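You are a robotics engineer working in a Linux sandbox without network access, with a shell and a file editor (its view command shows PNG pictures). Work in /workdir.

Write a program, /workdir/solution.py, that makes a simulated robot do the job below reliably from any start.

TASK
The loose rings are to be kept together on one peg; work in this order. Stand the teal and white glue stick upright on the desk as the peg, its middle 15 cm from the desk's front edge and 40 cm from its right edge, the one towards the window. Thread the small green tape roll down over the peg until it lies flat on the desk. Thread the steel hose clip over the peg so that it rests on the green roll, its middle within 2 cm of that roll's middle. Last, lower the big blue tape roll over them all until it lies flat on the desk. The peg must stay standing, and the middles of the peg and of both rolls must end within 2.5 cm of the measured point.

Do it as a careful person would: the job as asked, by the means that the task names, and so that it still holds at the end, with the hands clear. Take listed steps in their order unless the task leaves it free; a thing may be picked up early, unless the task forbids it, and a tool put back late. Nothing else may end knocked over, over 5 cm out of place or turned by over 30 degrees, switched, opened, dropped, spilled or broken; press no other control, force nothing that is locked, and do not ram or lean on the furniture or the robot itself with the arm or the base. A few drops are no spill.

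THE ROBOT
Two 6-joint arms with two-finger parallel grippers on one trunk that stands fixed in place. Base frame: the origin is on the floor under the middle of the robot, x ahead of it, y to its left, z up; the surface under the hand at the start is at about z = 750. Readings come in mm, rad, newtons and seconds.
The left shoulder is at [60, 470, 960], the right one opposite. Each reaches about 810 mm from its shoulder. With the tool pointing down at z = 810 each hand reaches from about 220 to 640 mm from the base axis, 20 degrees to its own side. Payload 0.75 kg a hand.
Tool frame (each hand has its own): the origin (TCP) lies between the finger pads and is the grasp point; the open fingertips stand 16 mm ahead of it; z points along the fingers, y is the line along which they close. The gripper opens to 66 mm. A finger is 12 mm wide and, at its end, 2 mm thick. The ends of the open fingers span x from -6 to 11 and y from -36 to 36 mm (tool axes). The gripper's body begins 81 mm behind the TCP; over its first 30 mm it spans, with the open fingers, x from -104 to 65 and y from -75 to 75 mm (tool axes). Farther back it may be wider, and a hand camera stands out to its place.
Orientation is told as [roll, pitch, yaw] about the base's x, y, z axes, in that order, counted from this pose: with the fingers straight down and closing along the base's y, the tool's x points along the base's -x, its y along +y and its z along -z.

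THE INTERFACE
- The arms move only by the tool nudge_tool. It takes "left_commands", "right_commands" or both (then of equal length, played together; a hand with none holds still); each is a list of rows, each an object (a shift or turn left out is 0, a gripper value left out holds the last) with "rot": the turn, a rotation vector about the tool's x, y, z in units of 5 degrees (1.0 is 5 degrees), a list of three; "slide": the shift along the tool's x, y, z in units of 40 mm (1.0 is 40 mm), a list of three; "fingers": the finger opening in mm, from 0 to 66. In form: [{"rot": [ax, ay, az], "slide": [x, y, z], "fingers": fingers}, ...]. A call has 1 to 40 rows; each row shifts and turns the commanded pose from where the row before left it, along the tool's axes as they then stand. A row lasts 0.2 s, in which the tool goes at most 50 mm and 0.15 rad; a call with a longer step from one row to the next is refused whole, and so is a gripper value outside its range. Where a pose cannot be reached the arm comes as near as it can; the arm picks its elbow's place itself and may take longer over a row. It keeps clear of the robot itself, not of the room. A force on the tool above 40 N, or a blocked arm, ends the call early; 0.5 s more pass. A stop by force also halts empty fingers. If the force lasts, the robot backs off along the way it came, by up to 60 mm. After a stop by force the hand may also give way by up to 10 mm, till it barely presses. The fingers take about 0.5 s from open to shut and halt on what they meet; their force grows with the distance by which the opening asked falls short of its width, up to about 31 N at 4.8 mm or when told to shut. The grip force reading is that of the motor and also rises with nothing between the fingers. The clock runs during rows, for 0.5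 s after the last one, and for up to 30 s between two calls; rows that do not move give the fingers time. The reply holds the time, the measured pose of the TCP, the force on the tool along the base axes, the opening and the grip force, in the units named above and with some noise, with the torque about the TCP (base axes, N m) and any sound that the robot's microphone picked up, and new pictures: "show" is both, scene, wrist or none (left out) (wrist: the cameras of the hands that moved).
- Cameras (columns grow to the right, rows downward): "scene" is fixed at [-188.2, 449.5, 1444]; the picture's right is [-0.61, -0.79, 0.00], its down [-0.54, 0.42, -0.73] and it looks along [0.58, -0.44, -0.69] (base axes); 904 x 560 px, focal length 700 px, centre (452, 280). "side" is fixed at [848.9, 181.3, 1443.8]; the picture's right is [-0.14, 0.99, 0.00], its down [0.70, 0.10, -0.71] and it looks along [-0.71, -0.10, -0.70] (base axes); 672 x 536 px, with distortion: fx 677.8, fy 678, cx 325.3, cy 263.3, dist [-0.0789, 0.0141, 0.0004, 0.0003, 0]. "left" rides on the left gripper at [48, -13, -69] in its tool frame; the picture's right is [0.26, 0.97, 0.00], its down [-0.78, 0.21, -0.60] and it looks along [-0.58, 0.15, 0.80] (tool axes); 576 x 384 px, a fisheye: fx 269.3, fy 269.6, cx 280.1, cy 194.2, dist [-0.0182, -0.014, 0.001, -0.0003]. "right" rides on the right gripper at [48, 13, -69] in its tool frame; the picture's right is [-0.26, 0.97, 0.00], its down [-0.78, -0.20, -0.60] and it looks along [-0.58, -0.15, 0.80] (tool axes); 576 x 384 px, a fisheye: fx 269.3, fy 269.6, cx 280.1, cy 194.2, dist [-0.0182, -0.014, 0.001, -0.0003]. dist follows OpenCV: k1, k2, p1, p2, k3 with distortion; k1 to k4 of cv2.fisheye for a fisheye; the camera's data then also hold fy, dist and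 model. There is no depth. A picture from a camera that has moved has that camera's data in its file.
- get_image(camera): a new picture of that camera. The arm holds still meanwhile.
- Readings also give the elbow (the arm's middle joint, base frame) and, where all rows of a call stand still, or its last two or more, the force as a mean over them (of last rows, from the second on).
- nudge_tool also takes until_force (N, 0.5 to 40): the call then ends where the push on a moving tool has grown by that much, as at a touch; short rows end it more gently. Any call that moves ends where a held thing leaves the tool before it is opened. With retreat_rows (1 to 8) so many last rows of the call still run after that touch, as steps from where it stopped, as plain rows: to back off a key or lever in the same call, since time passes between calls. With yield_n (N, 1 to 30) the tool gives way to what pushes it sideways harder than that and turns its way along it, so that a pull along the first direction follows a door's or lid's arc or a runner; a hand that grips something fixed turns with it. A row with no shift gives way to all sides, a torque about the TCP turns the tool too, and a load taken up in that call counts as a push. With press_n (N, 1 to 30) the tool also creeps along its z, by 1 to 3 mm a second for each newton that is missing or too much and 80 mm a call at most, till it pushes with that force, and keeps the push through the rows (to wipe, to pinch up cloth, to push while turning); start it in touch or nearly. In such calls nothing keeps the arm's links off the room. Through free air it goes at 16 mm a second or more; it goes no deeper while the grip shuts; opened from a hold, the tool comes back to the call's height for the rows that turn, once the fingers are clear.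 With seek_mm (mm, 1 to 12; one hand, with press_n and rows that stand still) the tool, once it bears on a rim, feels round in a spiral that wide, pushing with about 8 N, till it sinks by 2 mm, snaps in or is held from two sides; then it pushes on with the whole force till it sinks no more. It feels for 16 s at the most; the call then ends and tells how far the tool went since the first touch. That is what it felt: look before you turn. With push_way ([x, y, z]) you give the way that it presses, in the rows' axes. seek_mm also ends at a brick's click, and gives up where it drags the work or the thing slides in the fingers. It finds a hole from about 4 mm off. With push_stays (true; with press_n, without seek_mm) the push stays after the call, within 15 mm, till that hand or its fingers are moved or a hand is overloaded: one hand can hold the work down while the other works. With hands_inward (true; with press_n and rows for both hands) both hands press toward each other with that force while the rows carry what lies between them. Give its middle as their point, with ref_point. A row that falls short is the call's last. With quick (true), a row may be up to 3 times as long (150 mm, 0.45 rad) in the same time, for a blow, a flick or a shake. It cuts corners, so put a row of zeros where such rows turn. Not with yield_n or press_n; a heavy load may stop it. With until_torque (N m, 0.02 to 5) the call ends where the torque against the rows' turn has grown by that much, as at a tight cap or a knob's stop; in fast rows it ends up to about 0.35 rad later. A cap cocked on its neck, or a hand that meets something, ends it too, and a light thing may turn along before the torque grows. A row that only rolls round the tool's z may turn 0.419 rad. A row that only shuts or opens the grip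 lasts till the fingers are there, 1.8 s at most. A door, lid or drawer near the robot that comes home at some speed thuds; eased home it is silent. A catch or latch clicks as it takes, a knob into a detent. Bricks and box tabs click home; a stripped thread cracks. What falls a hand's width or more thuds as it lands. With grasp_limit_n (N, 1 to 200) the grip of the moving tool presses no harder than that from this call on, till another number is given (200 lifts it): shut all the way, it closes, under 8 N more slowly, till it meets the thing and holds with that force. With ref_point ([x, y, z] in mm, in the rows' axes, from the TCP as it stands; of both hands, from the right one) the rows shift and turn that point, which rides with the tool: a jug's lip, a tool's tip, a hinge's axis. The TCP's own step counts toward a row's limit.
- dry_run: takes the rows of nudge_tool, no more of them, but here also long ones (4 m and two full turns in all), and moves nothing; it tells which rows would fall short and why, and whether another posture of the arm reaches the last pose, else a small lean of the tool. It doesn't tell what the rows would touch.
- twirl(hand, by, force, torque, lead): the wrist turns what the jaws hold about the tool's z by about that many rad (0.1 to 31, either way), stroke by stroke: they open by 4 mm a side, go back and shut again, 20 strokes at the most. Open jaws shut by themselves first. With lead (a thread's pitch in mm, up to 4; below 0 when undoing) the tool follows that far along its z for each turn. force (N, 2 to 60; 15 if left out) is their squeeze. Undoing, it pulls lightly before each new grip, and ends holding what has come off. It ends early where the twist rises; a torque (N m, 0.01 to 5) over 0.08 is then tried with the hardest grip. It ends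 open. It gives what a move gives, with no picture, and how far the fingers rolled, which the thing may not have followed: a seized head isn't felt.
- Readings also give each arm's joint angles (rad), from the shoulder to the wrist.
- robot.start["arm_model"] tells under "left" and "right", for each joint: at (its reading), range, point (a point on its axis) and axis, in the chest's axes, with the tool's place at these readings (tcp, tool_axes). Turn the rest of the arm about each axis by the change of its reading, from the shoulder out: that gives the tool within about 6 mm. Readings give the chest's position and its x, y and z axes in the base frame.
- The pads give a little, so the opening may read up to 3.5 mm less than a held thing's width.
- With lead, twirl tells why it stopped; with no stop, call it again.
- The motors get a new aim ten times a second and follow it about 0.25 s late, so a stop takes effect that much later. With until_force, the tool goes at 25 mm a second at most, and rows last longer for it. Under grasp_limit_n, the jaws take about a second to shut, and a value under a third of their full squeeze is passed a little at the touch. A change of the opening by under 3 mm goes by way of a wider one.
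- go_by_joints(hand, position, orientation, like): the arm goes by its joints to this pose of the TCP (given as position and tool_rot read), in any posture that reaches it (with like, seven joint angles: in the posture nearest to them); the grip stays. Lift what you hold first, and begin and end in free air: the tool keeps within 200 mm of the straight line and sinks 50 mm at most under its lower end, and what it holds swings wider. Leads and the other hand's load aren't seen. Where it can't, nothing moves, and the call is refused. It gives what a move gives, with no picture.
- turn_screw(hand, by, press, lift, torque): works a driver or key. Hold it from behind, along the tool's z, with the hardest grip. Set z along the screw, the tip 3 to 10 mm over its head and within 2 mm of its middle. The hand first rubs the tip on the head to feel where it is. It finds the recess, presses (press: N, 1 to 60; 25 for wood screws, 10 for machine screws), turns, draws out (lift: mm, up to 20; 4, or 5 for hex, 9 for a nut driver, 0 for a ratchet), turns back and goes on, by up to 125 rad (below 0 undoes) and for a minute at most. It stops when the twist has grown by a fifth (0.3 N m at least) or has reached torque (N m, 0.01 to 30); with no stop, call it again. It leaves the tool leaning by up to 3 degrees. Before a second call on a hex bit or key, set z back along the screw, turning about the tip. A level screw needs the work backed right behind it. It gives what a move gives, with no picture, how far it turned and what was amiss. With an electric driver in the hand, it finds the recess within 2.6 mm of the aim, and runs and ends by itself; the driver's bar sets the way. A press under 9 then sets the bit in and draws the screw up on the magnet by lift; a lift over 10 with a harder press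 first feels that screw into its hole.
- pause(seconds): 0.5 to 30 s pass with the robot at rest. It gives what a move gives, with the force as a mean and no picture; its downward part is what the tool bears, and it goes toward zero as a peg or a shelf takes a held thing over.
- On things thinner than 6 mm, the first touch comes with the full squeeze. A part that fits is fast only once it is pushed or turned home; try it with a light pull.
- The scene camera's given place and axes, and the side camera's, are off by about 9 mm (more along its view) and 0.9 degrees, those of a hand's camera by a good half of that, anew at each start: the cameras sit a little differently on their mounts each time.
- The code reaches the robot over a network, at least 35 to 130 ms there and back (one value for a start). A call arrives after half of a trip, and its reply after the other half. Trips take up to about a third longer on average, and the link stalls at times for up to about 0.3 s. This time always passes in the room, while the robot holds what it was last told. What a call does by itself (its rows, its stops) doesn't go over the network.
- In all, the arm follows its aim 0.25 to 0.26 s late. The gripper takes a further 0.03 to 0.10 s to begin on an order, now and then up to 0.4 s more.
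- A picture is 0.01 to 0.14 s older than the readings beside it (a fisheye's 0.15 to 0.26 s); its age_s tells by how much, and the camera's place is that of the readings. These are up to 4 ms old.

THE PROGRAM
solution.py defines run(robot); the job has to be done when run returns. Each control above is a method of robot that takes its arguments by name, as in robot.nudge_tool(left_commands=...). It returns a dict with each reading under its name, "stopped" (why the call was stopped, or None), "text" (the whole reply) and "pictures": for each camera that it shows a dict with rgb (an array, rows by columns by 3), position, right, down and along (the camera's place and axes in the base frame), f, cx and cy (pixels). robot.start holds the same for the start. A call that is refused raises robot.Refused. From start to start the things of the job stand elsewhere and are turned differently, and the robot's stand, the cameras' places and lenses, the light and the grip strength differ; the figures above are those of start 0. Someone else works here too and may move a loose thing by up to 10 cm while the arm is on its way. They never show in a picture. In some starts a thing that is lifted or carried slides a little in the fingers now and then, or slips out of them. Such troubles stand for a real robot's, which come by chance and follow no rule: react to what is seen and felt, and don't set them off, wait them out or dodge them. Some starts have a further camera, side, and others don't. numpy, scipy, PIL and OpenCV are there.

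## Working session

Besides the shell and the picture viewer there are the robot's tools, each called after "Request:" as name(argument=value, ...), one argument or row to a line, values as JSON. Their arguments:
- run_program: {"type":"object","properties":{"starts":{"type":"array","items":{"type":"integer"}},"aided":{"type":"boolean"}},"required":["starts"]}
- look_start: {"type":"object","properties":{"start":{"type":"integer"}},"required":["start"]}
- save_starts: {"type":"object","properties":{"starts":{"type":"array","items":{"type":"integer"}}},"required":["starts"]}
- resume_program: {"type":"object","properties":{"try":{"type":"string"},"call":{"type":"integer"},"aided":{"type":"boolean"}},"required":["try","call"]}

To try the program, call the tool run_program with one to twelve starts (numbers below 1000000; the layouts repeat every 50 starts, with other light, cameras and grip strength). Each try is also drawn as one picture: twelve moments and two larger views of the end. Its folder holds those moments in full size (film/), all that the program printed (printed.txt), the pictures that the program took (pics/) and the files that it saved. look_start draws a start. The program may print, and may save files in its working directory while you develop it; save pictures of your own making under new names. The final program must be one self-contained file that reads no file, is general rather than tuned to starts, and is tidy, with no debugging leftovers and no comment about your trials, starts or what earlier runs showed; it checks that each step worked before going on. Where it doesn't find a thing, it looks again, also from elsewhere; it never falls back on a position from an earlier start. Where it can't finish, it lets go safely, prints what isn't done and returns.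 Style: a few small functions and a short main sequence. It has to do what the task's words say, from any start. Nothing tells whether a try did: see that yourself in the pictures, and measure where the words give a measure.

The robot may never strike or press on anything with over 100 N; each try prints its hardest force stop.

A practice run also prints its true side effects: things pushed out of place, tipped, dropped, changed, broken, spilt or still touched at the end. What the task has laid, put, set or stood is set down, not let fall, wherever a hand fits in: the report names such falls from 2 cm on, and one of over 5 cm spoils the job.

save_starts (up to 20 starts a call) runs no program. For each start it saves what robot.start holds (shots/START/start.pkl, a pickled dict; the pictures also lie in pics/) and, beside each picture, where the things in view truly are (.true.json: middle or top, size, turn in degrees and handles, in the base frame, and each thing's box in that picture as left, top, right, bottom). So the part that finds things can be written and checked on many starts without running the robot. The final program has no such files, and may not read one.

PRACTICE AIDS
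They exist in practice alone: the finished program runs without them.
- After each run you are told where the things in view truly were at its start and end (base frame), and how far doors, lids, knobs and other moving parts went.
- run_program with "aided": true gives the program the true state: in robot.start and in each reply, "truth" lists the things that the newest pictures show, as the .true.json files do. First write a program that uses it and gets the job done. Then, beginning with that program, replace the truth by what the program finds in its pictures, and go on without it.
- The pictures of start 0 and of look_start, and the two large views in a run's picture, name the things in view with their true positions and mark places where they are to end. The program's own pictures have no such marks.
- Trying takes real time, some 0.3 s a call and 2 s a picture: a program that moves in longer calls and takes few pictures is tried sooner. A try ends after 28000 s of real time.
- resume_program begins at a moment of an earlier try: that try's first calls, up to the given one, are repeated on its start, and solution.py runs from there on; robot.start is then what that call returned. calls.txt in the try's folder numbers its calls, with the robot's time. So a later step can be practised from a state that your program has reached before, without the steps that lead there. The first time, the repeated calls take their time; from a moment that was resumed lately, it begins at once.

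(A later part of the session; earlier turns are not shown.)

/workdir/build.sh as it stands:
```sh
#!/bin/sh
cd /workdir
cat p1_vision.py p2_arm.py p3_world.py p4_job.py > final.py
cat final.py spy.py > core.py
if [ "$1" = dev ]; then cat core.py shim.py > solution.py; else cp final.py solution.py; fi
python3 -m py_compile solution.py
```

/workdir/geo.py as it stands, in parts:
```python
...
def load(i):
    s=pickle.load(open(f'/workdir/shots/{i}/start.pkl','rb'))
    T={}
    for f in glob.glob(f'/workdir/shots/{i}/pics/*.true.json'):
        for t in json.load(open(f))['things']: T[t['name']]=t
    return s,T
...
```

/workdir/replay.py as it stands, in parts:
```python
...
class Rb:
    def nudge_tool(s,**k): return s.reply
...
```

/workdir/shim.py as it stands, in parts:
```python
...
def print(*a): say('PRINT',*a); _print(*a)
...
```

```bash
cd /workdir && cat p2_arm.py
```

```text
# ---------------------------------------------------------------- arms

JOINTS = [0, 1, 3, 4, 5, 6]
SLACK = np.array([4.5, 37, 13, 4, 5, 4]) * 1e-3    # a joint's aim moves this far before it turns back
NEGLIGIBLE = np.array([1, 2, 2, 3, 3, 6]) * 1e-3
TRAVEL_Z = DESK_Z + 150


def tool_frame(place, yaw, lean=0):
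    """The tool pointing down, leaning its fingertips ahead in the direction of its yaw."""
    return pose(place, Rotation.from_euler("ZY", [yaw, 180 - lean], degrees=True).as_matrix())


def stand_off(tool):
    """The frame at the height of travel from which the camera has a good view of where the tool is to be."""
    rise, ahead = max(TRAVEL_Z - tool[2, 3], 0), tool[:3, 2] * [1, 1, 0]
    return shifted(tool, rise * (UP - ahead * (tool[2, 0] < 0)))


def gripper_points(opening):
    """Points on the fingers and a little outside the gripper, its camera and the wrist, in the tool's axes."""
    finger = np.vstack([*np.linspace(FINGER_WEDGE[:4], FINGER_WEDGE[4:8], 9),
                        *np.linspace(FINGER_WEDGE[4:8], FINGER_WEDGE[8:], 4)]) + [0, opening / 2, 0]
    return np.vstack([finger, finger * [1, -1, 1],
                      lattice(range(-26, 27, 13), range(-78, 79, 13), [-78]),
                      lattice([36, 50, 64], range(-26, 27, 13), [-55]),
                      lattice([*range(-104, -30, 15), 65], [-20, 0, 20], [-100]),
                      lattice([-45, 45], [-35, 35], [-150, -220])])


class Hand:
    """An arm with its gripper and camera. Its joints truly stand at angles + offsets."""

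    def __init__(self, robot, side):
        self.robot, self.side = robot, side
        model, chest = robot.start["arm_model"][side], np.array(robot.start["chest position"])
        self.zero, self.axes, self.points = (np.array(model[key])[JOINTS] for key in ("at", "axis", "point"))
        self.points += chest
        self.tool = pose(chest + model["tcp"], turn(rotvec(np.transpose(model["tool_axes"]))))
        camera = robot.start["pictures"][side]
        axes = np.transpose([camera[key] for key in ("right", "down", "along")])
        self.mount = np.linalg.solve(self.tool, pose(camera["position"], turn(rotvec(axes))))
        self.offsets = np.zeros(6)
        self.load = self.grip = None
        self.read(robot.start)
        self.aim, self.way = self.angles, np.zeros(6)

    @property
    def frame(self):
        return self.chain(self.angles + self.offsets)[0]

    def chain(self, angles):
        """The tool's frame at these joint angles, with the points and axes of the joints."""
        link, points, axes = np.eye(4), [], []
        spins = turn(unit(self.axes) * (angles - self.zero)[:, None])
        for point, axis, spin in zip(self.points, self.axes, spins):
            points.append(carried(link, point))
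            axes.append(link[:3, :3] @ axis)
            link = link @ pose(point - spin @ point, spin)
        return link @ self.tool, np.array(points), np.array(axes)

    def solve(self, target, angles):
        """The joint angles for a frame, from angles near them."""
        for _ in range(12):
            frame, points, axes = self.chain(angles)
            step = np.linalg.solve(twists(points, axes, frame[:3, 3]), difference(target, frame))
            angles = angles + step / max(1, abs(step).max() / .3)
            if abs(step).max() < 1e-4:
                return angles
        raise Trouble(f"the {self.side} arm cannot reach a pose")

    def strain(self, frame):
        """How awkward a frame is for the arm, there and on the way to it; infinite if out of reach."""
        strains = []
        for shift in (0, UP * max(TRAVEL_Z - frame[2, 3], 0), stand_off(frame)[:3, 3] - frame[:3, 3]):
            arm = carried(frame, within(self.tool, self.points[4])) + shift - self.points[1]
            reach, out = np.linalg.norm(arm), unit(arm * [1, 1, 0])
            if not 230 < reach < 582:
                return np.inf
            droop = np.arccos(reach / 606) - np.arcsin(arm[2] / reach)
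            bend = -frame[:3, 2] @ (UP * np.cos(droop) + out * np.sin(droop))
            yaw = np.arccos(np.clip(frame[:3, 1] @ np.cross(UP, out), -1, 1))
            if bend < .3 or yaw > 2.2:
                return np.inf
            strains.append(np.exp((reach - 580) / 20) + np.exp((.3 - bend) / .12) + .25 * yaw ** 2)
        return max(strains)

    def read(self, reply):
        self.angles = np.array(reply[f"{self.side}_joint angles"])[JOINTS]
        self.opening = reply[f"{self.side}_grip_width"]
        return reply

    def play(self, rows):
        reply = self.read(self.robot.nudge_tool(**{f"{self.side}_commands": rows}))
        if reply["stopped"]:
            self.aim, self.way = self.angles, np.zeros(6)
        if self.load and self.opening < self.load.hold.width - 7:
            thing, self.load.frame, self.load = self.load, None, None
            raise Trouble(f"the {thing.name} slipped out of the fingers")
        if reply["stopped"]:
            raise Trouble(f"the {self.side} arm was stopped: {reply['stopped']}")

    def glide(self, target, pace=20):
        """One straight move at pace mm a row, taking up the slack of each joint that turns back."""
        start, angles, aims, way = self.frame, self.angles, [self.aim], self.way
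        change = difference(target, start)
        count = int(max(np.linalg.norm(change[:3]) / pace, np.linalg.norm(change[3:]) / .08)) + 2
        for k in range(1, count + 1):
            step = self.solve(shifted(start, change * k / count), angles + self.offsets) - self.offsets - angles
            reversal = np.where(abs(step) * count > NEGLIGIBLE, np.sign(step) - way, 0)
            aims.append(aims[-1] + step + reversal * SLACK / 2)
            angles, way = angles + step, way + reversal
        frames = [self.chain(aim)[0] for aim in aims]
        steps = [np.linalg.solve(a, b) for a, b in zip(frames, frames[1:])]
        rows = [{"slide": list(step[:3, 3] / 40), "rot": list(np.degrees(rotvec(step[:3, :3])) / 5)} for step in steps]
        self.aim, self.way = aims[-1], way
        for first in range(0, count, 40):
            self.play(rows[first:first + 40])
        return difference(self.frame, target)[:3]

    def move(self, target, tolerance=1.2):
        """Go slowly to a frame and correct until the readings agree; give up where something is in the way."""
        push = 0
        for _ in range(4):
            error = self.glide(target, 8)
            push += max(error[2] - 1, 0)
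            if push > 14:
                raise Trouble(f"something is in the {self.side} hand's way")
            if np.hypot(*error[:2]) < tolerance and abs(error[2]) < 2.5:
                break

    def rise(self, way=UP):
        for _ in range(3):
            if self.frame[2, 3] < TRAVEL_Z - 6:
                self.glide(shifted(self.frame, way / way[2] * (TRAVEL_Z - self.frame[2, 3])), 10)

    def travel(self, target):
        """Go over all things to a frame, or to the place above it."""
        self.rise()
        self.glide(shifted(target, UP * max(TRAVEL_Z - target[2, 3], 0)))

    def fingers(self, opening):
        self.play([{"fingers": opening}])

    def picture(self):
        """A new picture, with the camera's frame in the tool's."""
        rows = {f"{self.side}_commands": [{"slide": [0, 0, 0]}]}
        return View(self.read(self.robot.nudge_tool(**rows, show="wrist"))["pictures"][self.side], self.mount)

    def view(self):
        """A new picture of the room, without what the fingers cover."""
        view = self.picture()
        for side in (1, -1):
            wedge = (FINGER_WEDGE + [0, self.opening / 2, 0]) * [1, side, 1]
            view.blank(wedge[:8])
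            view.blank(wedge[4:])
        view.frame = self.frame @ self.mount
        return view

    def fit_mount(self):
        """How well a new picture shows the fingertips, and the camera's mount that follows from them."""
        view, fingers, across = self.picture(), Fingers(self.opening), np.arange(-16, 16.1, 1.25)
        guess, _ = best_place(view, fingers, lattice(across, across, 2 * across) @ self.mount[:3, :3].T, np.eye(3))
        if guess is None:
            return 0, self.mount
        frame, _, _, matched = fit_outline(view, fingers, guess, np.diag([5, 5, 5, .008, .008, .008]) ** 2)
        return matched, np.linalg.solve(frame, self.mount)
```

```bash
cd /workdir && ls runs/047_start231/pics | tail -30 && python3 - <<'E'
import json,glob,numpy as np
for f in sorted(glob.glob('runs/047_start231/pics/*right.json'))[-14:]:
    d=json.load(open(f))
    print(f.split('/')[-1], {k:(np.round(v,3).tolist() if not isinstance(v,str) else v) for k,v in d.items() if k in('position','along','right')})
E
cat p3_world.py
```

```text
186_right.json
186_right.png
188_right.json
188_right.png
190_right.json
190_right.png
194_right.json
194_right.png
196_right.json
196_right.png
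200_right.json
200_right.png
204_right.json
204_right.png
207_right.json
207_right.png
210_right.json
210_right.png
212_right.json
212_right.png
215_right.json
215_right.png
221_right.json
221_right.png
223_right.json
223_right.png
225_right.json
225_right.png
228_right.json
228_right.png
188_right.json {'position': [288.5, 78.3, 860.0], 'right': [-0.629, 0.766, 0.129], 'along': [0.679, 0.623, -0.388]}
190_right.json {'position': [289.9, 77.9, 839.1], 'right': [-0.625, 0.768, 0.14], 'along': [0.68, 0.623, -0.386]}
194_right.json {'position': [289.6, 78.1, 818.4], 'right': [-0.631, 0.764, 0.134], 'along': [0.679, 0.627, -0.383]}
196_right.json {'position': [289.3, 77.5, 818.4], 'right': [-0.63, 0.766, 0.131], 'along': [0.679, 0.624, -0.387]}
200_right.json {'position': [312.2, -119.2, 944.8], 'right': [0.507, 0.849, 0.152], 'along': [0.806, -0.405, -0.431]}
204_right.json {'position': [311.8, -118.1, 921.4], 'right': [0.506, 0.855, 0.118], 'along': [0.803, -0.417, -0.425]}
207_right.json {'position': [312.6, -119.9, 902.4], 'right': [0.509, 0.852, 0.12], 'along': [0.803, -0.42, -0.423]}
210_right.json {'position': [312.5, -118.4, 875.8], 'right': [0.509, 0.852, 0.122], 'along': [0.804, -0.419, -0.423]}
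212_right.json {'position': [312.5, -118.6, 854.2], 'right': [0.506, 0.854, 0.123], 'along': [0.805, -0.416, -0.423]}
215_right.json {'position': [313.2, -118.5, 840.0], 'right': [0.514, 0.849, 0.124], 'along': [0.8, -0.422, -0.427]}
221_right.json {'position': [312.1, -119.1, 824.3], 'right': [0.514, 0.85, 0.113], 'along': [0.799, -0.426, -0.425]}
223_right.json {'position': [313.1, -117.1, 816.3], 'right': [0.506, 0.854, 0.119], 'along': [0.806, -0.419, -0.418]}
225_right.json {'position': [313.1, -116.3, 815.5], 'right': [0.502, 0.856, 0.122], 'along': [0.808, -0.415, -0.418]}
228_right.json {'position': [256.4, -97.4, 937.5], 'right': [0.499, 0.858, 0.124], 'along': [0.809, -0.41, -0.421]}


# ---------------------------------------------------------------- what is known

OFFSET_SPREAD = [.02, .02, .02, .05, .05, .05]
SIGHT_NOISE = [.5, .5, .5, .008, .008, .008]
SIGHT_RANGE = 340

# Where the hands look for things: the distances from the desk's front and right edge, and the yaw.
POSTS = [(110, 300, 80), (110, 380, 0), (70, 580, -20), (110, 740, -40), (70, 780, -20), (110, 580, -40),
         (190, 820, 60), (110, 660, 0), (70, 540, 60), (150, 900, 40), (30, 420, 0), (150, 260, 40),
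         (70, 220, 20), (110, 180, -20), (30, 140, 80)]


def tilted(heading, tilt):
    """The axes of a thing that is tilted towards a heading."""
    return Rotation.from_euler("ZY", [heading, tilt], degrees=True).as_matrix()


class World:
    """The desk, the things and the arms' joint offsets, with one covariance for them all."""

    def __init__(self, robot):
        self.hands = self.left, self.right = Hand(robot, "left"), Hand(robot, "right")
        self.things = self.peg, self.green, self.clip, self.blue = Peg(), GreenRoll(), Clip(), BlueRoll()
        self.desk, self.posts = Desk(), cycle(POSTS)
        self.tried = []     # the tool's frames in which a grip has lately come to nothing
        owners = [*self.hands, self.desk, *self.things]
        self.slots = {owner: slice(6 * k, 6 * k + 6) for k, owner in enumerate(owners)}
        self.covariance = np.zeros((6 * len(owners),) * 2)
        self.looked_at = {hand: hand.angles for hand in self.hands}
        for hand in self.hands:
            self.loosen(hand, OFFSET_SPREAD)

    @property
    def goal(self):
        return carried(self.desk.frame, GOAL_FROM_CORNER)

    def others(self, thing):
        return [other for other in self.things if other is not thing and other.frame is not None]

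    def loosen(self, owner, spread):
        self.covariance[self.slots[owner], self.slots[owner]] += np.diag(np.square(spread))

    def put(self, thing, frame, doubt):
        """Forget where a thing was; it is now at a frame, give or take a doubt along the desk."""
        thing.frame = frame
        self.covariance[self.slots[thing]] = self.covariance[:, self.slots[thing]] = 0
        rest = [3, .1, .1, .02] if thing.askew else [.3, .003, .003, .1 if thing.lies else .02]
        self.loosen(thing, [doubt, doubt, *rest])

    def sight(self, hand, view, thing, strict=False):
        """Fit a thing where it is believed to be, and learn from that; strict is for a mere guess.

        True if it is there, False if it plainly is not, None if the picture does not tell.
        """
        _, points, axes = hand.chain(hand.angles + hand.offsets)
        slopes = np.zeros((6, len(self.covariance)))
        slopes[:, self.slots[thing]], slopes[:, self.slots[hand]] = np.eye(6), -twists(points, axes, thing.foot)
        ray = np.r_[thing.foot - view.eye, 0, 0, 0] * .008
        spread = slopes @ self.covariance @ slopes.T + np.diag(SIGHT_NOISE) ** 2 + np.outer(ray, ray)
        frame, left, visible, matched = fit_outline(view, thing, thing.frame, spread, self.others(thing))
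        visible, least_visible, least_matched = (min(visible), .3, .7) if strict else (max(visible), .15, .6)
        if visible < least_visible or matched < (least_matched if visible > .35 else .75):
            return False if visible > .5 and matched < .4 else None
        gain = self.covariance @ slopes.T @ np.linalg.inv(spread)
        change = gain @ difference(frame, thing.frame)
        self.covariance -= gain @ (spread - left) @ gain.T
        for owner, slot in self.slots.items():
            if owner in self.hands:
                owner.offsets = owner.offsets + change[slot]
            elif owner.frame is not None:
                owner.frame = shifted(owner.frame, change[slot])
        view.frame = hand.frame @ hand.mount
        if thing is self.clip and visible > .8 and thing.foot[2] < DESK_Z + 5:
            thing.find_housing(view, self.others(thing))
        return True

    def follow(self, hand, view):
        """See how the held thing now sits in the fingers, in which it may have slid."""
        thing, axes = hand.load, hand.frame[:3, :3]
        thing.frame = hand.frame @ hand.grip
        slides = lattice(range(-14, 15), [0], range(-14, 15)) @ axes.T
        slid, _ = best_place(view, thing, thing.foot + slides, thing.frame[:3, :3])
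        root, least = np.kron(np.eye(2), axes) * [3, 1, 3, .02, .04, .02], .45
        for guess in [thing.frame] + [slid] * (slid is not None):
            frame, _, visible, matched = fit_outline(view, thing, guess, root @ root.T, self.others(thing))
            if max(visible) > .2 and matched > least:
                thing.frame, hand.grip, least = frame, np.linalg.solve(hand.frame, frame), matched + .1

    def places(self, view, thing, tilt):
        """Where a thing might be in a picture: beside the others, nested with them or, if askew, propped on them."""
        reach = np.arange(-SIGHT_RANGE, SIGHT_RANGE, 8 if thing is self.desk else 2)
        feet = lattice(reach, reach, [DESK_Z]) + view.eye * [1, 1, 0]
        feet = feet[np.linalg.norm(feet - view.eye, axis=1) < SIGHT_RANGE]
        if thing is self.desk:
            return feet
        depth, along, _ = within(self.desk.frame, feet).T
        feet = feet[(depth > 0) & (depth + thing.radius < FREE_DEPTH + 20) & (along > 0)
                    & (unit(feet - view.eye) @ view.frame[:3, 2] > .5)
                    & (apart(feet, view.eye) > 35 * (thing is self.peg))]
        feet[:, 2] += thing.radius * np.sin(np.radians(tilt))
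        if 0 < tilt < 90 and thing is self.peg:
            return feet[apart(feet, self.goal if self.green.frame is None else self.green.foot) < 16]
        if 0 < tilt < 90:
            props = [self.goal] + [other.foot for other in self.others(thing)]
            return feet[apart(feet[:, None], np.array(props)).min(1) < thing.radius + 45]
        for other in self.others(thing):
            nested = apart(feet, other.foot) < (20 if thing.placed else 11 * other.placed)
            if (thing, other) == (self.clip, self.green):
                feet[nested, 2] += other.height
            feet = feet[nested | (apart(feet, other.foot) > other.radius + thing.radius - 8) | (other is self.clip)]
        return feet

    def guesses(self, view, thing):
        """The frames of a thing that fit a picture best, one for each tilt; only a lost thing may be tilted."""
        found = []
        for tilt, step in {0: 360, **(thing.tilts if thing.known else {})}.items():
            feet = self.places(view, thing, tilt)
            frame, score = max((best_place(view, thing, feet, tilted(way, tilt)) for way in range(0, 360, step)),
                               key=lambda guess: guess[1])
            found += [(score - .1 * (0 < tilt < 90), frame)] * int(score > .3)
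        return [frame for _, frame in sorted(found, key=lambda guess: -guess[0])]

    def search(self, hand, view, thing):
        """Look for a thing anywhere in the picture."""
        for frame in self.guesses(view, thing):
            before = thing.frame, self.covariance.copy()
            self.put(thing, frame, 25)
            if self.sight(hand, view, thing, strict=True):
                if thing is self.green and self.clip in self.others(thing) and not self.clip.placed \
                        and apart(self.clip.foot, thing.foot) < 25:
                    self.clip.frame = None      # the roll's core can pass for the clip
                thing.known = True
                return True
            thing.frame, self.covariance = before
        return False

    def look(self, hand, *wanted):
        """Take a picture and give the things seen in it. Wanted ones and those that have gone are searched for."""
        view, seen, wanted = hand.view(), [], list(wanted)
        self.loosen(hand, .001 + .006 * abs(hand.angles - self.looked_at[hand]))
        self.looked_at[hand] = hand.angles
        if hand.load:
            self.follow(hand, view)
        if self.desk.frame is not None and self.sight(hand, view, self.desk):
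            seen.append(self.desk)
        for thing in self.others(hand.load):
            self.loosen(thing, [.2, .2, 0, 0, 0, 0])
            there = self.sight(hand, view, thing) if np.linalg.norm(thing.foot - view.eye) < SIGHT_RANGE else None
            if there:
                seen.append(thing)
            elif there is False:
                thing.frame = None
                wanted += [thing] * (thing not in wanted)
        return seen + [thing for thing in wanted if thing not in seen and self.search(hand, view, thing)]
```

View /workdir/runs/047_start231/film.png

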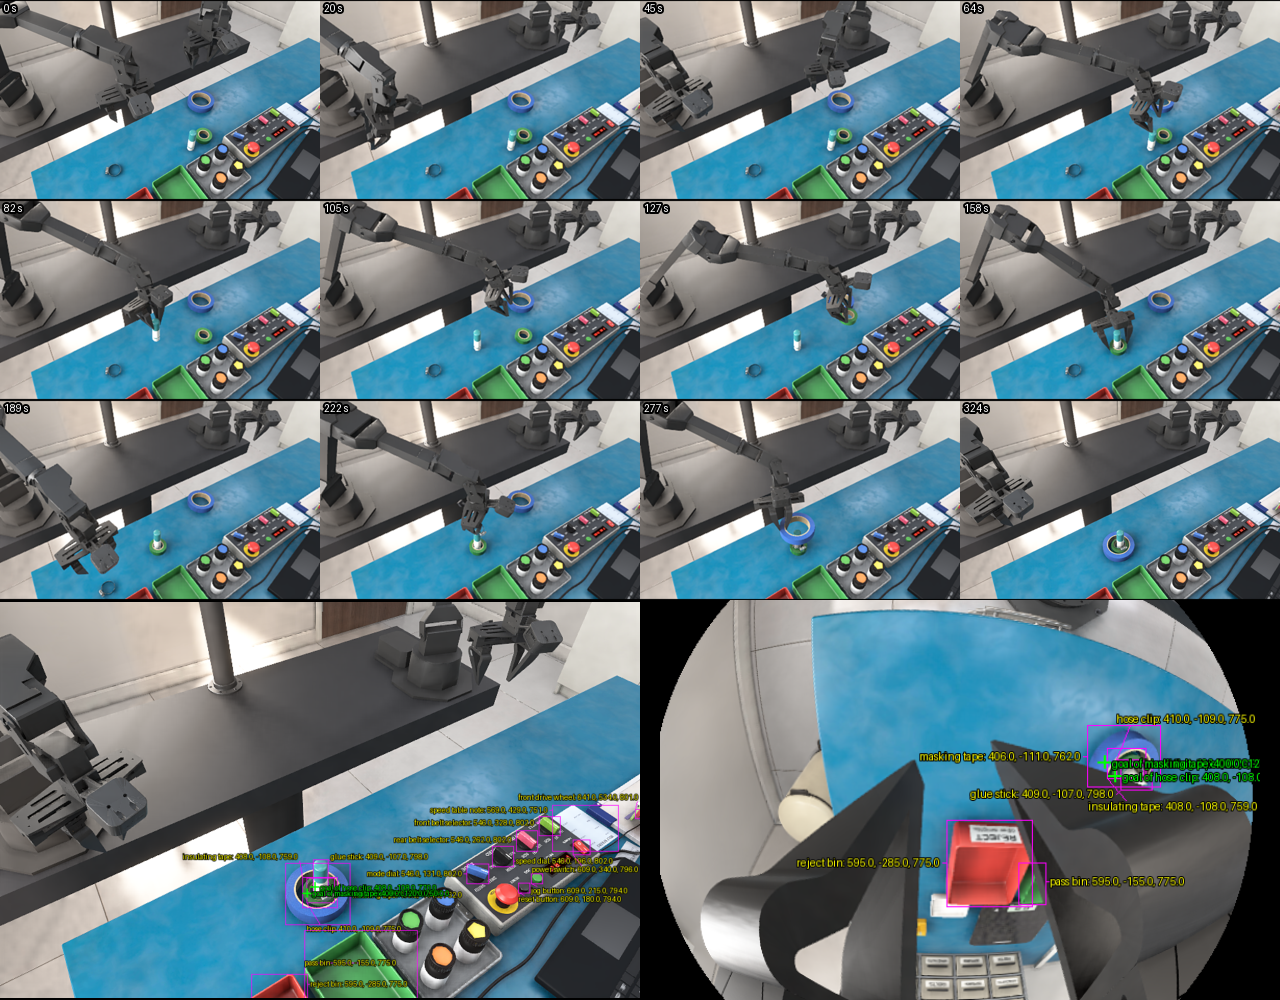

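```bash
cd /workdir && cat > solution.py <<'E'
def run(robot):
    r = robot.nudge_tool(right_commands=[{"slide": [0, 0, 0]}], show="both")
    print(r["right_position"], r["right_grip_width"], r["right_wrist_force"])
    for t in r["truth"]:
        if any(k in str(t.get("name")) for k in ("glue", "tape", "clip")):
            print({k: v for k, v in t.items() if k not in ("box", "handles", "size")})
E
```

```text
(no output)
```

Request:
resume_program(
  try="047_start231",
  call=184,
  aided=true,
)

```text
start 231: the program ran to its end; ended at 295 s after 1 calls; force stops 0; side effects: masking tape is still touched; glue stick is still touched; picture: runs/048_start231/film.png
truly, at the start (base frame, mm): glue stick middle [469.0, -15.0, 798.0], turned -131.0 degrees; teal desk front strip top [385.0, 350.0, 750.0], turned -90.0 degrees; insulating tape middle [458.0, 54.0, 759.0], turned -95.0 degrees; hose clip middle [398.0, -286.0, 756.0], turned -34.0 degrees; masking tape middle [316.0, 161.0, 762.0], turned -145.0 degrees; green-spot cap middle [561.0, -39.0, 821.0], turned -40.0 degrees; mode dial middle [546.0, 131.0, 802.0], turned to 0.0 degrees (shut 0.0, open 60.0); blue-spot cap middle [561.0, 33.0, 821.0], turned -90.0 degrees; pass bin middle [595.0, -155.0, 775.0], turned -90.0 degrees; green-topped cylinder middle [561.0, -39.0, 789.0], turned -40.0 degrees; speed dial middle [546.0, 196.0, 802.0], turned to 90.0 degrees (shut 0.0, open 180.0); reject bin middle [595.0, -285.0, 775.0], turned -90.0 degrees; blue-topped cylinder middle [561.0, 33.0, 789.0], turned -90.0 degrees; emergency stop button middle [608.0, 129.0, 819.0], slid to 0.0 (shut 0.0, open 6.0); orange-spot cap middle [629.0, -39.0, 821.0], turned 60.0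 degrees; rear belt selector middle [546.0, 262.0, 802.0], turned to 0.0 degrees (shut -45.0, open 45.0)
truly, at the end (base frame, mm): glue stick middle [404.0, -114.0, 799.0], turned -150.0 degrees; teal desk front strip top [385.0, 350.0, 750.0], turned -90.0 degrees; insulating tape middle [406.0, -112.0, 759.0], turned -145.0 degrees; hose clip middle [409.0, -114.0, 775.0], turned 93.0 degrees; masking tape middle [405.0, -111.0, 773.0], turned 147.0 degrees; green-topped cylinder middle [561.0, -39.0, 789.0], turned -40.0 degrees; pass bin middle [595.0, -155.0, 775.0], turned -90.0 degrees; green-spot cap middle [561.0, -39.0, 821.0], turned -40.0 degrees; reject bin middle [595.0, -285.0, 775.0], turned -90.0 degrees; blue-topped cylinder middle [561.0, 33.0, 789.0], turned -90.0 degrees; blue-spot cap middle [561.0, 33.0, 821.0], turned -90.0 degrees; grey test piece tray middle [595.0, -3.0, 759.0], turned -90.0 degrees; orange-topped cylinder middle [629.0, -39.0, 789.0], turned 60.0 degrees; orange-spot cap middle [629.0, -39.0, 821.0], turned 60.0 degrees; yellow-topped cylinder middle [629.0, 33.0, 789.0], turned 10.0 degrees; yellow-spot cap middle [629.0, 33.0, 821.0], turned 10.0 degrees
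truly, parts that move: mode dial turns from 0 (shut) to 60 (open) degrees: 0 at the start, 0 to 0 on the way, 0 at the end; speed dial turns from 0 (shut) to 180 (open) degrees: 90 at the start, 90 to 90 on the way, 90 at the end; emergency stop button slides from 0 (shut) to 6 (open) mm: 0 at the start, 0 to 0 on the way, 0 at the end; rear belt selector turns from -45 (shut) to 45 (open) degrees: 0 at the start, 0 to 0 on the way, 0 at the end; reset button slides from 0 (shut) to 3 (open) mm: -0 at the start, -0 to -0 on the way, -0 at the end; jog button slides from 0 (shut) to 3 (open) mm: -0 at the start, -0 to -0 on the way, -0 at the end; front belt selector turns from -45 (shut) to 45 (open) degrees: 0 at the start, 0 to 0 on the way, 0 at the end; power switch turns from -11 (shut) to 11 (open) degrees: 11 at the start, 11 to 11 on the way, 11 at the end
[381.0, -151.7, 787.3] 15.0 [-3.6, -8.0, 3.2]
{'name': 'glue stick', 'centre': [404.0, -114.0, 799.0], 'yaw': -150.0, 'tilt': 2, 'foot_top_z': [750.0, 848.0]}
{'name': 'insulating tape', 'centre': [406.0, -112.0, 759.0], 'yaw': -145.0, 'tilt': 0, 'foot_top_z': [750.0, 769.0]}
{'name': 'hose clip', 'centre': [409.0, -114.0, 775.0], 'yaw': 93.0, 'tilt': 0, 'foot_top_z': [769.0, 781.0]}
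{'name': 'masking tape', 'centre': [405.0, -111.0, 773.0], 'yaw': 147.0, 'tilt': 1, 'foot_top_z': [760.0, 787.0]}
```

View /workdir/runs/048_start231/film.png

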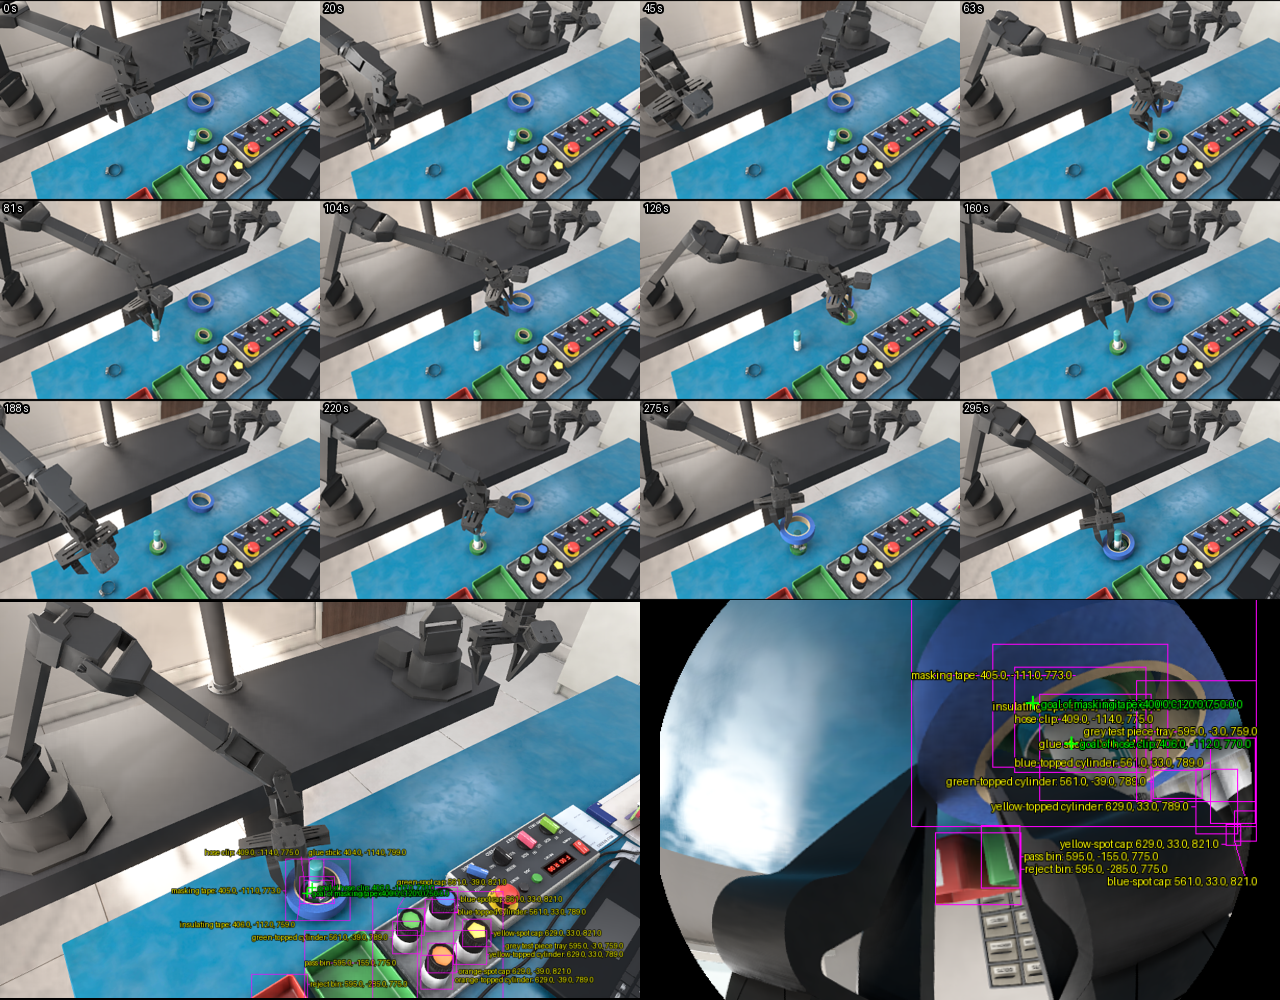

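```bash
cd /workdir && ls runs/048_start231/pics runs/048_start231/film; cat p1_vision.py
```

```text
runs/048_start231/film:
00_0s.png
01_20s.png
02_45s.png
03_63s.png
04_81s.png
05_104s.png
06_126s.png
07_160s.png
08_188s.png
09_220s.png
10_275s.png
11_295s.png

runs/048_start231/pics:
221_right.json
221_right.png
221_scene.json
221_scene.png
"""Stand the glue stick at the measured point and thread the three rings over it.

Things are found by fitting their outlines to the pictures of the hand cameras. Every sighting
also refines the arms' joint offsets, so that hands and things share one true frame.
Lengths are in mm and angles in rad; yaws and tilts of the tool are in degrees.
"""
from collections import namedtuple
from contextlib import suppress
from itertools import cycle, product

import cv2
import numpy as np
from scipy.spatial.transform import Rotation

DESK_Z = 750.0
GOAL_FROM_CORNER = np.array([150.0, 400.0, 0.0])
FREE_DEPTH = 262.0          # the desk's free strip; equipment stands behind it
EQUIPMENT_HEIGHT = 80.0
BEAM_FRONT, BEAM_TOP = 195.0, 840.0     # the robot's own cross beam
MOST_STEPS = 32
UP = np.array([0.0, 0.0, 1.0])

# Colour mixes that are higher inside an outline than outside it (ANY: a change of any kind).
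GREEN, BLUE, RED, CARD = np.array([[-.55, 1, -.45], [.45, -1, .55], [1, 0, 0], [1, -.3, -.5]])
DESK, DARK, ANY = np.array([[-.8, 0, 1], [0, 0, -1], [0, 0, 0]])
GLARE = 238                 # where a picture is brighter than this, an edge may not show

# One finger in the tool's axes, y counted from its pad: the tip's outline and the whole wedge.
FINGER_TIP = np.array([[14.4, 12.4, -10], [9.3, .4, 16], [-.6, 0, 14.8], [-9.5, 2.4, -10]])
FINGER_WEDGE = np.array([[-1, 0, 16], [9.5, 0, 16], [9.5, 2, 16], [-1, 2, 16],
                         [-16, 0, -45], [27, 0, -45], [27, 22, -45], [-16, 22, -45],
                         [-19, 0, -81], [25, 0, -81], [25, 25, -81], [-19, 25, -81]], float)


class Trouble(Exception):
    """A step did not go as planned and may be tried again."""


class Hopeless(Exception):
    """The job cannot be finished."""


# ---------------------------------------------------------------- geometry

def unit(v):
    return v / (np.linalg.norm(v, axis=-1, keepdims=True) + 1e-12)


def turn(vector):
    return Rotation.from_rotvec(vector).as_matrix()


def rotvec(matrix):
    return Rotation.from_matrix(matrix).as_rotvec()


def apart(a, b):
    """Distance along the desk."""
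    return np.linalg.norm((a - b)[..., :2], axis=-1)


def lattice(*ranges):
    return np.stack(np.meshgrid(*ranges), -1).reshape(-1, len(ranges)).astype(float)


def pose(place, axes=np.eye(3)):
    matrix = np.eye(4)
    matrix[:3, :3], matrix[:3, 3] = axes, place
    return matrix


def carried(frame, points):
    """Points given in a frame, in the axes that the frame is given in."""
    return points @ frame[:3, :3].T + frame[:3, 3]


def within(frame, points):
    """The reverse of carried."""
    return (points - frame[:3, 3]) @ frame[:3, :3]


def shifted(frame, change):
    """A frame moved by change[:3] and turned about its own origin by change[3:], if given."""
    axes = turn(change[3:]) @ frame[:3, :3] if len(change) > 3 else frame[:3, :3]
    return pose(frame[:3, 3] + change[:3], axes)


def difference(to, start):
    """The change that shifted needs to make one frame of the other."""
    return np.r_[to[:3, 3] - start[:3, 3], rotvec(to[:3, :3] @ start[:3, :3].T)]


def twists(points, axes, place):
    """How a frame at a place shifts and turns for each rad about each of some axes."""
    return np.vstack([np.cross(axes, place - points).T, axes.T])


# ---------------------------------------------------------------- things

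# How a thing is held: the finger openings on it, before and after, the height of the pinch over the
# thing's foot and its distance from the axis, and the leans of the tool, best first.
Hold = namedtuple("Hold", "width before after height radius leans")


class Shape:
    """Something with an outline to fit, whose equal parts each have to be borne out by a picture.

    Thin ones show as a bright line instead of an edge; the tolerance is in pixels.
    """
    patches, tilts, parts, thin, tolerance = (), {}, 1, False, 2.5
    frame, known, placed = None, False, False

    @property
    def foot(self):
        return self.frame[:3, 3]

    @property
    def lies(self):
        return self.frame is not None and self.frame[2, 2] < .5

    @property
    def askew(self):
        return self.frame is not None and .5 <= self.frame[2, 2] < .992


class Desk(Shape):
    """The desk's slab. Its frame lies in the top front right corner, with x to the back."""
    name, parts, tolerance, thickness = "desk", 2, 10, 24

    def outline(self, eye):
        """The front and the right edge; seen from beyond an edge, the slab ends at its underside."""
        front, right = np.linspace([10], [900], 90), np.linspace([10], [250], 90)
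        points = np.vstack([front * [0, 1, 0], right * [1, 0, 0]])
        ahead = np.vstack([(front + .1) * [0, 1, 0], (right - .1) * [1, 0, 0]])
        drop = np.repeat(eye[..., :2, None] < 0, 90, -2) * UP * self.thickness
        return points - drop, ahead - drop, np.tile(DESK, (len(points), 1))


class Fingers(Shape):
    """The two fingertips at an opening, in the tool's frame."""

    def __init__(self, opening):
        self.tip = FINGER_TIP + [0, opening / 2, 0]

    def outline(self, eye):
        lines = [(np.linspace(a, b, count + 4)[2:-2] * [1, side, 1], side * unit(a - b) * [1, side, 1])
                 for a, b, count in zip(self.tip, self.tip[1:], (24, 10, 24)) for side in (1, -1)]
        points = np.vstack([line for line, _ in lines])
        return points, np.vstack([line + way / 10 for line, way in lines]), np.tile(DARK, (len(points), 1))


class Thing(Shape):
    """A round thing. Its frame lies in the middle of its foot, with z along its axis.

    contours: (kind, radius, heights, number of points, colour mix);
    patches: (radius, height, colour mix, least value of that mix per unit of brightness);
    tilts: how it may come to rest after a fall or a knock, each with the step between headings to try.
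    """
    yaws = range(0, 360, 10)

    def outline(self, eye):
        """Contour points in the thing's frame, points just ahead of them, and their mixes."""
        eye = eye[..., None, :]
        bearing = np.arctan2(eye[..., 1], eye[..., 0])
        lines, mixes = [], []
        for kind, radius, heights, count, mix in self.contours:
            t = (np.arange(count) + .5) / count + np.reshape([0, 1e-3], (2,) + (1,) * bearing.ndim)
            graze = np.arccos(radius / np.maximum(np.hypot(eye[..., 0], eye[..., 1]), radius))
            near, far = graze * (1 - 2 * t), -graze - 2 * (np.pi - graze) * t
            above = eye[..., 2] > heights[0]
            angle = {"top": np.where(above, far, -near), "bottom": np.where(above, near, -far),
                     "band": near, "circle": -2 * np.pi * t,
                     "sides": np.where(t < .5, -graze, graze)}[kind] + bearing
            z = heights[0] + (heights[-1] - heights[0]) * (1 - abs(1 - 2 * t)) + 0 * angle
            lines.append(np.stack([radius * np.cos(angle), radius * np.sin(angle), z], -1))
            mixes.append(np.tile(mix, (count, 1)))
        return *np.concatenate(lines, -2), np.vstack(mixes)

    def hides(self, points, eye):
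        """Which points this thing hides from the eye."""
        sight = unit(eye - points)
        nearest = ((carried(self.frame, UP * self.height / 2) - points) * sight).sum(1)
        steps = np.maximum(nearest[:, None] + np.arange(-60, 61, 2.5), 3)
        return self.fills(within(self.frame, points[:, None] + sight[:, None] * steps[..., None])).any(1)

    def fills(self, local):
        radius = np.hypot(local[..., 0], local[..., 1])
        return ((radius > self.hole - 1) & (radius < self.radius + 1)
                & (abs(local[..., 2] - self.height / 2) < self.height / 2 + 1))

    def clearance(self, points):
        local = within(self.frame, points)
        return np.maximum(np.hypot(local[..., 0], local[..., 1]) - self.radius,
                          abs(local[..., 2] - self.height / 2) - self.height / 2).min(-1)


class Peg(Thing):
    """The glue stick, with its teal cap on top. It is held otherwise when it lies on its side."""
    name, radius, hole, height = "glue stick", 12.5, 0, 97
    contours = [("bottom", 12.6, [0], 8, ANY), ("sides", 12.45, [3, 56], 28, ANY), ("sides", 12.1, [60, 90], 16, ANY),
                ("band", 12.1, [57.8], 12, -RED), ("top", 11.65, [94.5], 10, ANY)]
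    patches = [(5, 25, [1, 0, -1], -.4), (5, 78, [-1, 1, 0], .15), (5, 78, [0, 1, -1], -.26)]
    tilts = {24: 12, 44: 8, 90: 6}

    @property
    def hold(self):
        if not self.lies:
            return Hold(24.2, 66, 55, 72, 0, (15, 25, 5, 35))
        return Hold(24.2, 42, 42, 66, 0, (45, -45, 55, -55, 35, -35, 65, -65, 25, -25, 90, -90, 75, -75, 110, -110))


class Clip(Thing):
    """The hose clip. Its frame's x points at the screw housing, which the fingers must miss."""
    name, radius, hole, height = "hose clip", 21.2, 20, 11
    contours, thin = [("circle", 20.6, [10], 48, RED)], True
    hold, yaws = Hold(42, 62, 56, 10, 0, (15, 5, 25, -5)), [*range(-30, 31, 10), *range(150, 211, 10)]

    def fills(self, local):
        return super().fills(local) | (abs(local - [25, 0, 6]) < [5, 16, 6]).all(-1)

    def clearance(self, points):
        return np.minimum(super().clearance(points), super().clearance(points - 8 * self.frame[:3, 0]))

    def find_housing(self, view, others):
        """Turn the frame to where the picture is greyer just outside the band than farther out."""
        angles = np.radians(np.arange(0, 360, 5))
        rays = np.c_[np.cos(angles), np.sin(angles), 0 * angles]
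        points = self.foot + 10 * UP + np.array([25 * rays, 37 * rays])
        pixels = view.project(points)
        colours = view.sample(pixels)
        inner, outer = colours.min(-1) / (colours.max(-1) + 10)
        steel = (inner - outer) * view.shows(pixels[0])
        for other in others:
            steel[other.hides(points[0], view.eye)] = 0
        smooth = sum(np.roll(steel, k) for k in range(-4, 5)) / 9
        if smooth.max() > .2 and rays[smooth.argmax()] @ self.frame[:3, 0] < .96:
            self.frame = pose(self.foot, turn(UP * angles[smooth.argmax()]))


class Roll(Thing):
    """A roll of tape on a card core."""
    tilts = {14: 30}

    def __init__(self):
        self.contours = [("bottom", self.radius, [0], 24, self.mix), ("top", self.radius, [self.height], 24, self.mix),
                         ("sides", self.radius, [2, self.height - 2], 6, self.mix),
                         ("circle", self.core, [self.height], 36, CARD), ("band", self.hole, [self.height], 12, -RED)]
        self.patches = [((self.radius + self.core) / 2, self.height, self.mix, self.tint)]


class GreenRoll(Roll):
    """Held across its whole width."""
    name, radius, core, hole, height = "green tape roll", 30.5, 20.6, 16.7, 18.75
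    mix, tint, hold = GREEN, .2, Hold(61, 66, 66, 13, 0, (20, 10, 30, 0))


class BlueRoll(Roll):
    """Held by its wall, with one finger inside."""
    name, radius, core, hole, height = "blue tape roll", 56, 41.5, 37.5, 24.9
    mix, tint, hold = BLUE, .03, Hold(18.5, 40, 25, 21, 46.8, (25, 20, 30, 15))


# ---------------------------------------------------------------- pictures

class View:
    """A picture of a hand's fisheye camera, with the camera's frame."""

    def __init__(self, picture, frame):
        self.rgb, self.frame = picture["rgb"].astype(np.float32), frame
        self.focus = np.array([picture["f"], picture["fy"]])
        self.centre = np.array([picture["cx"], picture["cy"]]) - .5
        self.lens = np.r_[picture["dist"][::-1], 1]
        self.clear = np.zeros(self.rgb.shape[:2], np.float32)
        cv2.circle(self.clear, tuple(int(c) for c in self.centre), int(self.focus[0]), 1, -1)
        self.clear[[0, 1, 2, -3, -2, -1]] = 0
        self.glare = cv2.erode(self.rgb.min(2), np.ones((3, 3)))

    @property
    def eye(self):
        return self.frame[:3, 3]

    def project(self, points):
        local = within(self.frame, points)
        angle = np.arctan2(np.linalg.norm(local[..., :2], axis=-1, keepdims=True), local[..., 2:])
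        angle = np.minimum(angle, 1.5)
        return unit(local[..., :2]) * angle * np.polyval(self.lens, angle ** 2) * self.focus + self.centre

    def sample(self, pixels, image=None):
        image = self.rgb if image is None else image
        flat = np.resize(pixels.astype(np.float32), (pixels.size // 2048 + 1, 1024, 2))
        values = cv2.remap(image, flat, None, cv2.INTER_LINEAR, borderMode=cv2.BORDER_REPLICATE)
        return values.reshape(-1, *image.shape[2:])[:pixels.size // 2].reshape(pixels.shape[:-1] + image.shape[2:])

    def shows(self, pixels):
        return self.sample(pixels, self.clear) > .99

    def blank(self, corners):
        """Leave out of account what a convex body covers."""
        edges = np.linspace(corners[:, None], corners[None], 8).reshape(-1, 3)
        cv2.fillConvexPoly(self.clear, cv2.convexHull(self.project(edges).astype(np.int32)), 0)

    def across(self, points, ahead):
        """The pixels of a contour and its outward normals there."""
        pixels = self.project(points)
        return pixels, unit((self.project(ahead) - pixels)[..., ::-1] * [1, -1])

    def contrast(self, pixels, normals, mixes, thin, gap=1.0):
        """How strongly the picture shows an edge, or a thin bright line, at these pixels."""
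        if thin:
            change = self.sample(pixels) - (self.sample(pixels - 2.5 * normals)
                                            + self.sample(pixels + 2.5 * normals)) / 2
        else:
            change = self.sample(pixels - gap * normals) - self.sample(pixels + gap * normals)
        return np.where(mixes.any(-1), (change * mixes).sum(-1), np.linalg.norm(change, axis=-1) * .7)

    def edges(self, pixels, normals, mixes, thin, reach):
        """The offset and the weight of the best edge within reach of each pixel."""
        offsets = np.arange(-reach - .5, reach + .6, .5)
        along = pixels[:, None] + normals[:, None] * offsets[:, None]
        strength = self.contrast(along, normals[:, None], mixes[:, None], thin)
        best = (strength * np.exp(-.5 * (offsets / (reach + 1)) ** 2))[:, 1:-1].argmax(1) + 1
        before, peak, after = (strength[np.arange(len(best)), best + k] for k in (-1, 0, 1))
        fine = np.clip((before - after) / np.minimum(before - 2 * peak + after, -1e-6), -1, 1) / 4
        return offsets[best] + fine, np.minimum(peak / 20, 1) * (peak > 5) * (peak > np.maximum(before, after) - 1)


def fit_outline(view, thing, frame, spread, others=()):
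    """Fit a thing's frame to the picture, near a guess that is known to within a covariance.

    Gives the frame, its covariance, the share of each part that is in view, and the least share of
    that which lies on an edge.
    """
    root, amounts = np.linalg.cholesky(spread), np.zeros(6)
    for reach in np.geomspace(2.5 * thing.tolerance, 2, 5).round():
        now = shifted(frame, root @ amounts)
        local, ahead, mixes = thing.outline(within(now, view.eye))
        pixels, normals = view.across(carried(now, local), carried(now, ahead))
        visible = view.shows(pixels) & normals.any(1)
        for other in others:
            visible &= ~other.hides(carried(now, local), view.eye)
        offsets, weights = view.edges(pixels, normals, mixes, thing.thin, reach)
        moved = [view.project(carried(shifted(frame, root @ (amounts + e)), local)) for e in np.eye(6) * 1e-3]
        slopes = ((moved - pixels) * normals).sum(-1).T * 1e3
        step = np.zeros(6)
        for scale in np.geomspace(reach, max(reach / 4, .7), 6):
            trust = visible * weights / (1 + ((slopes @ step - offsets) / scale) ** 2) ** 2
            information = slopes.T @ (slopes * trust[:, None]) + np.eye(6)
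            step = np.linalg.solve(information, slopes.T @ (trust * offsets) - amounts)
        amounts += step
    allowed = np.maximum(1, 150 / np.linalg.norm(carried(now, local) - view.eye, axis=1))
    matched = visible & (weights > 0) & (abs(slopes @ step - offsets) < allowed)
    visible &= matched | (view.sample(pixels, view.glare) < GLARE)
    visible, matched = visible.reshape(thing.parts, -1), matched.reshape(thing.parts, -1)
    share = min((matched.sum(1) + 1) / (visible.sum(1) + 1))
    return shifted(frame, root @ amounts), root @ np.linalg.inv(information) @ root.T, visible.mean(1), share


def with_colours(view, thing, feet, axes):
    """Those of these places where the picture shows the thing's colours."""
    circle = np.exp(2j * np.pi * np.arange(8) / 8)
    for radius, height, mix, least in thing.patches:
        spots = np.c_[radius * circle.real, radius * circle.imag, [height] * 8] @ axes.T
        pixels = view.project(feet[:, None] + spots)
        colours, shown = view.sample(pixels), view.shows(pixels)
        agreeing = ((colours @ mix > least * colours.mean(-1)) & shown).sum(1)
        feet = feet[agreeing >= np.maximum(.6 * shown.sum(1), 2)]
    return feet


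def best_place(view, thing, feet, axes):
    """The frame at one of these places whose outline the picture bears out best, and its score."""
    feet = with_colours(view, thing, feet, axes)
    scores = [np.zeros(1)]
    for batch in np.array_split(feet, len(feet) // 2000 + 1):
        local, ahead, mixes = thing.outline((view.eye - batch) @ axes)
        pixels, normals = view.across(*(batch[:, None] + p[..., ::2, :] @ axes.T for p in (local, ahead)))
        shown = view.shows(pixels) & normals.any(-1)
        strength = np.tanh(view.contrast(pixels, normals, mixes[::2], thing.thin, thing.tolerance) / 25)
        sums, counts = np.sum(np.split(np.array([strength * shown, shown]), thing.parts, -1), -1).swapaxes(0, 1)
        scores.append((sums / (counts + 10)).min(0))
    scores = np.concatenate(scores)
    return (pose(feet[scores.argmax() - 1], axes) if scores.argmax() else None), scores.max()
```

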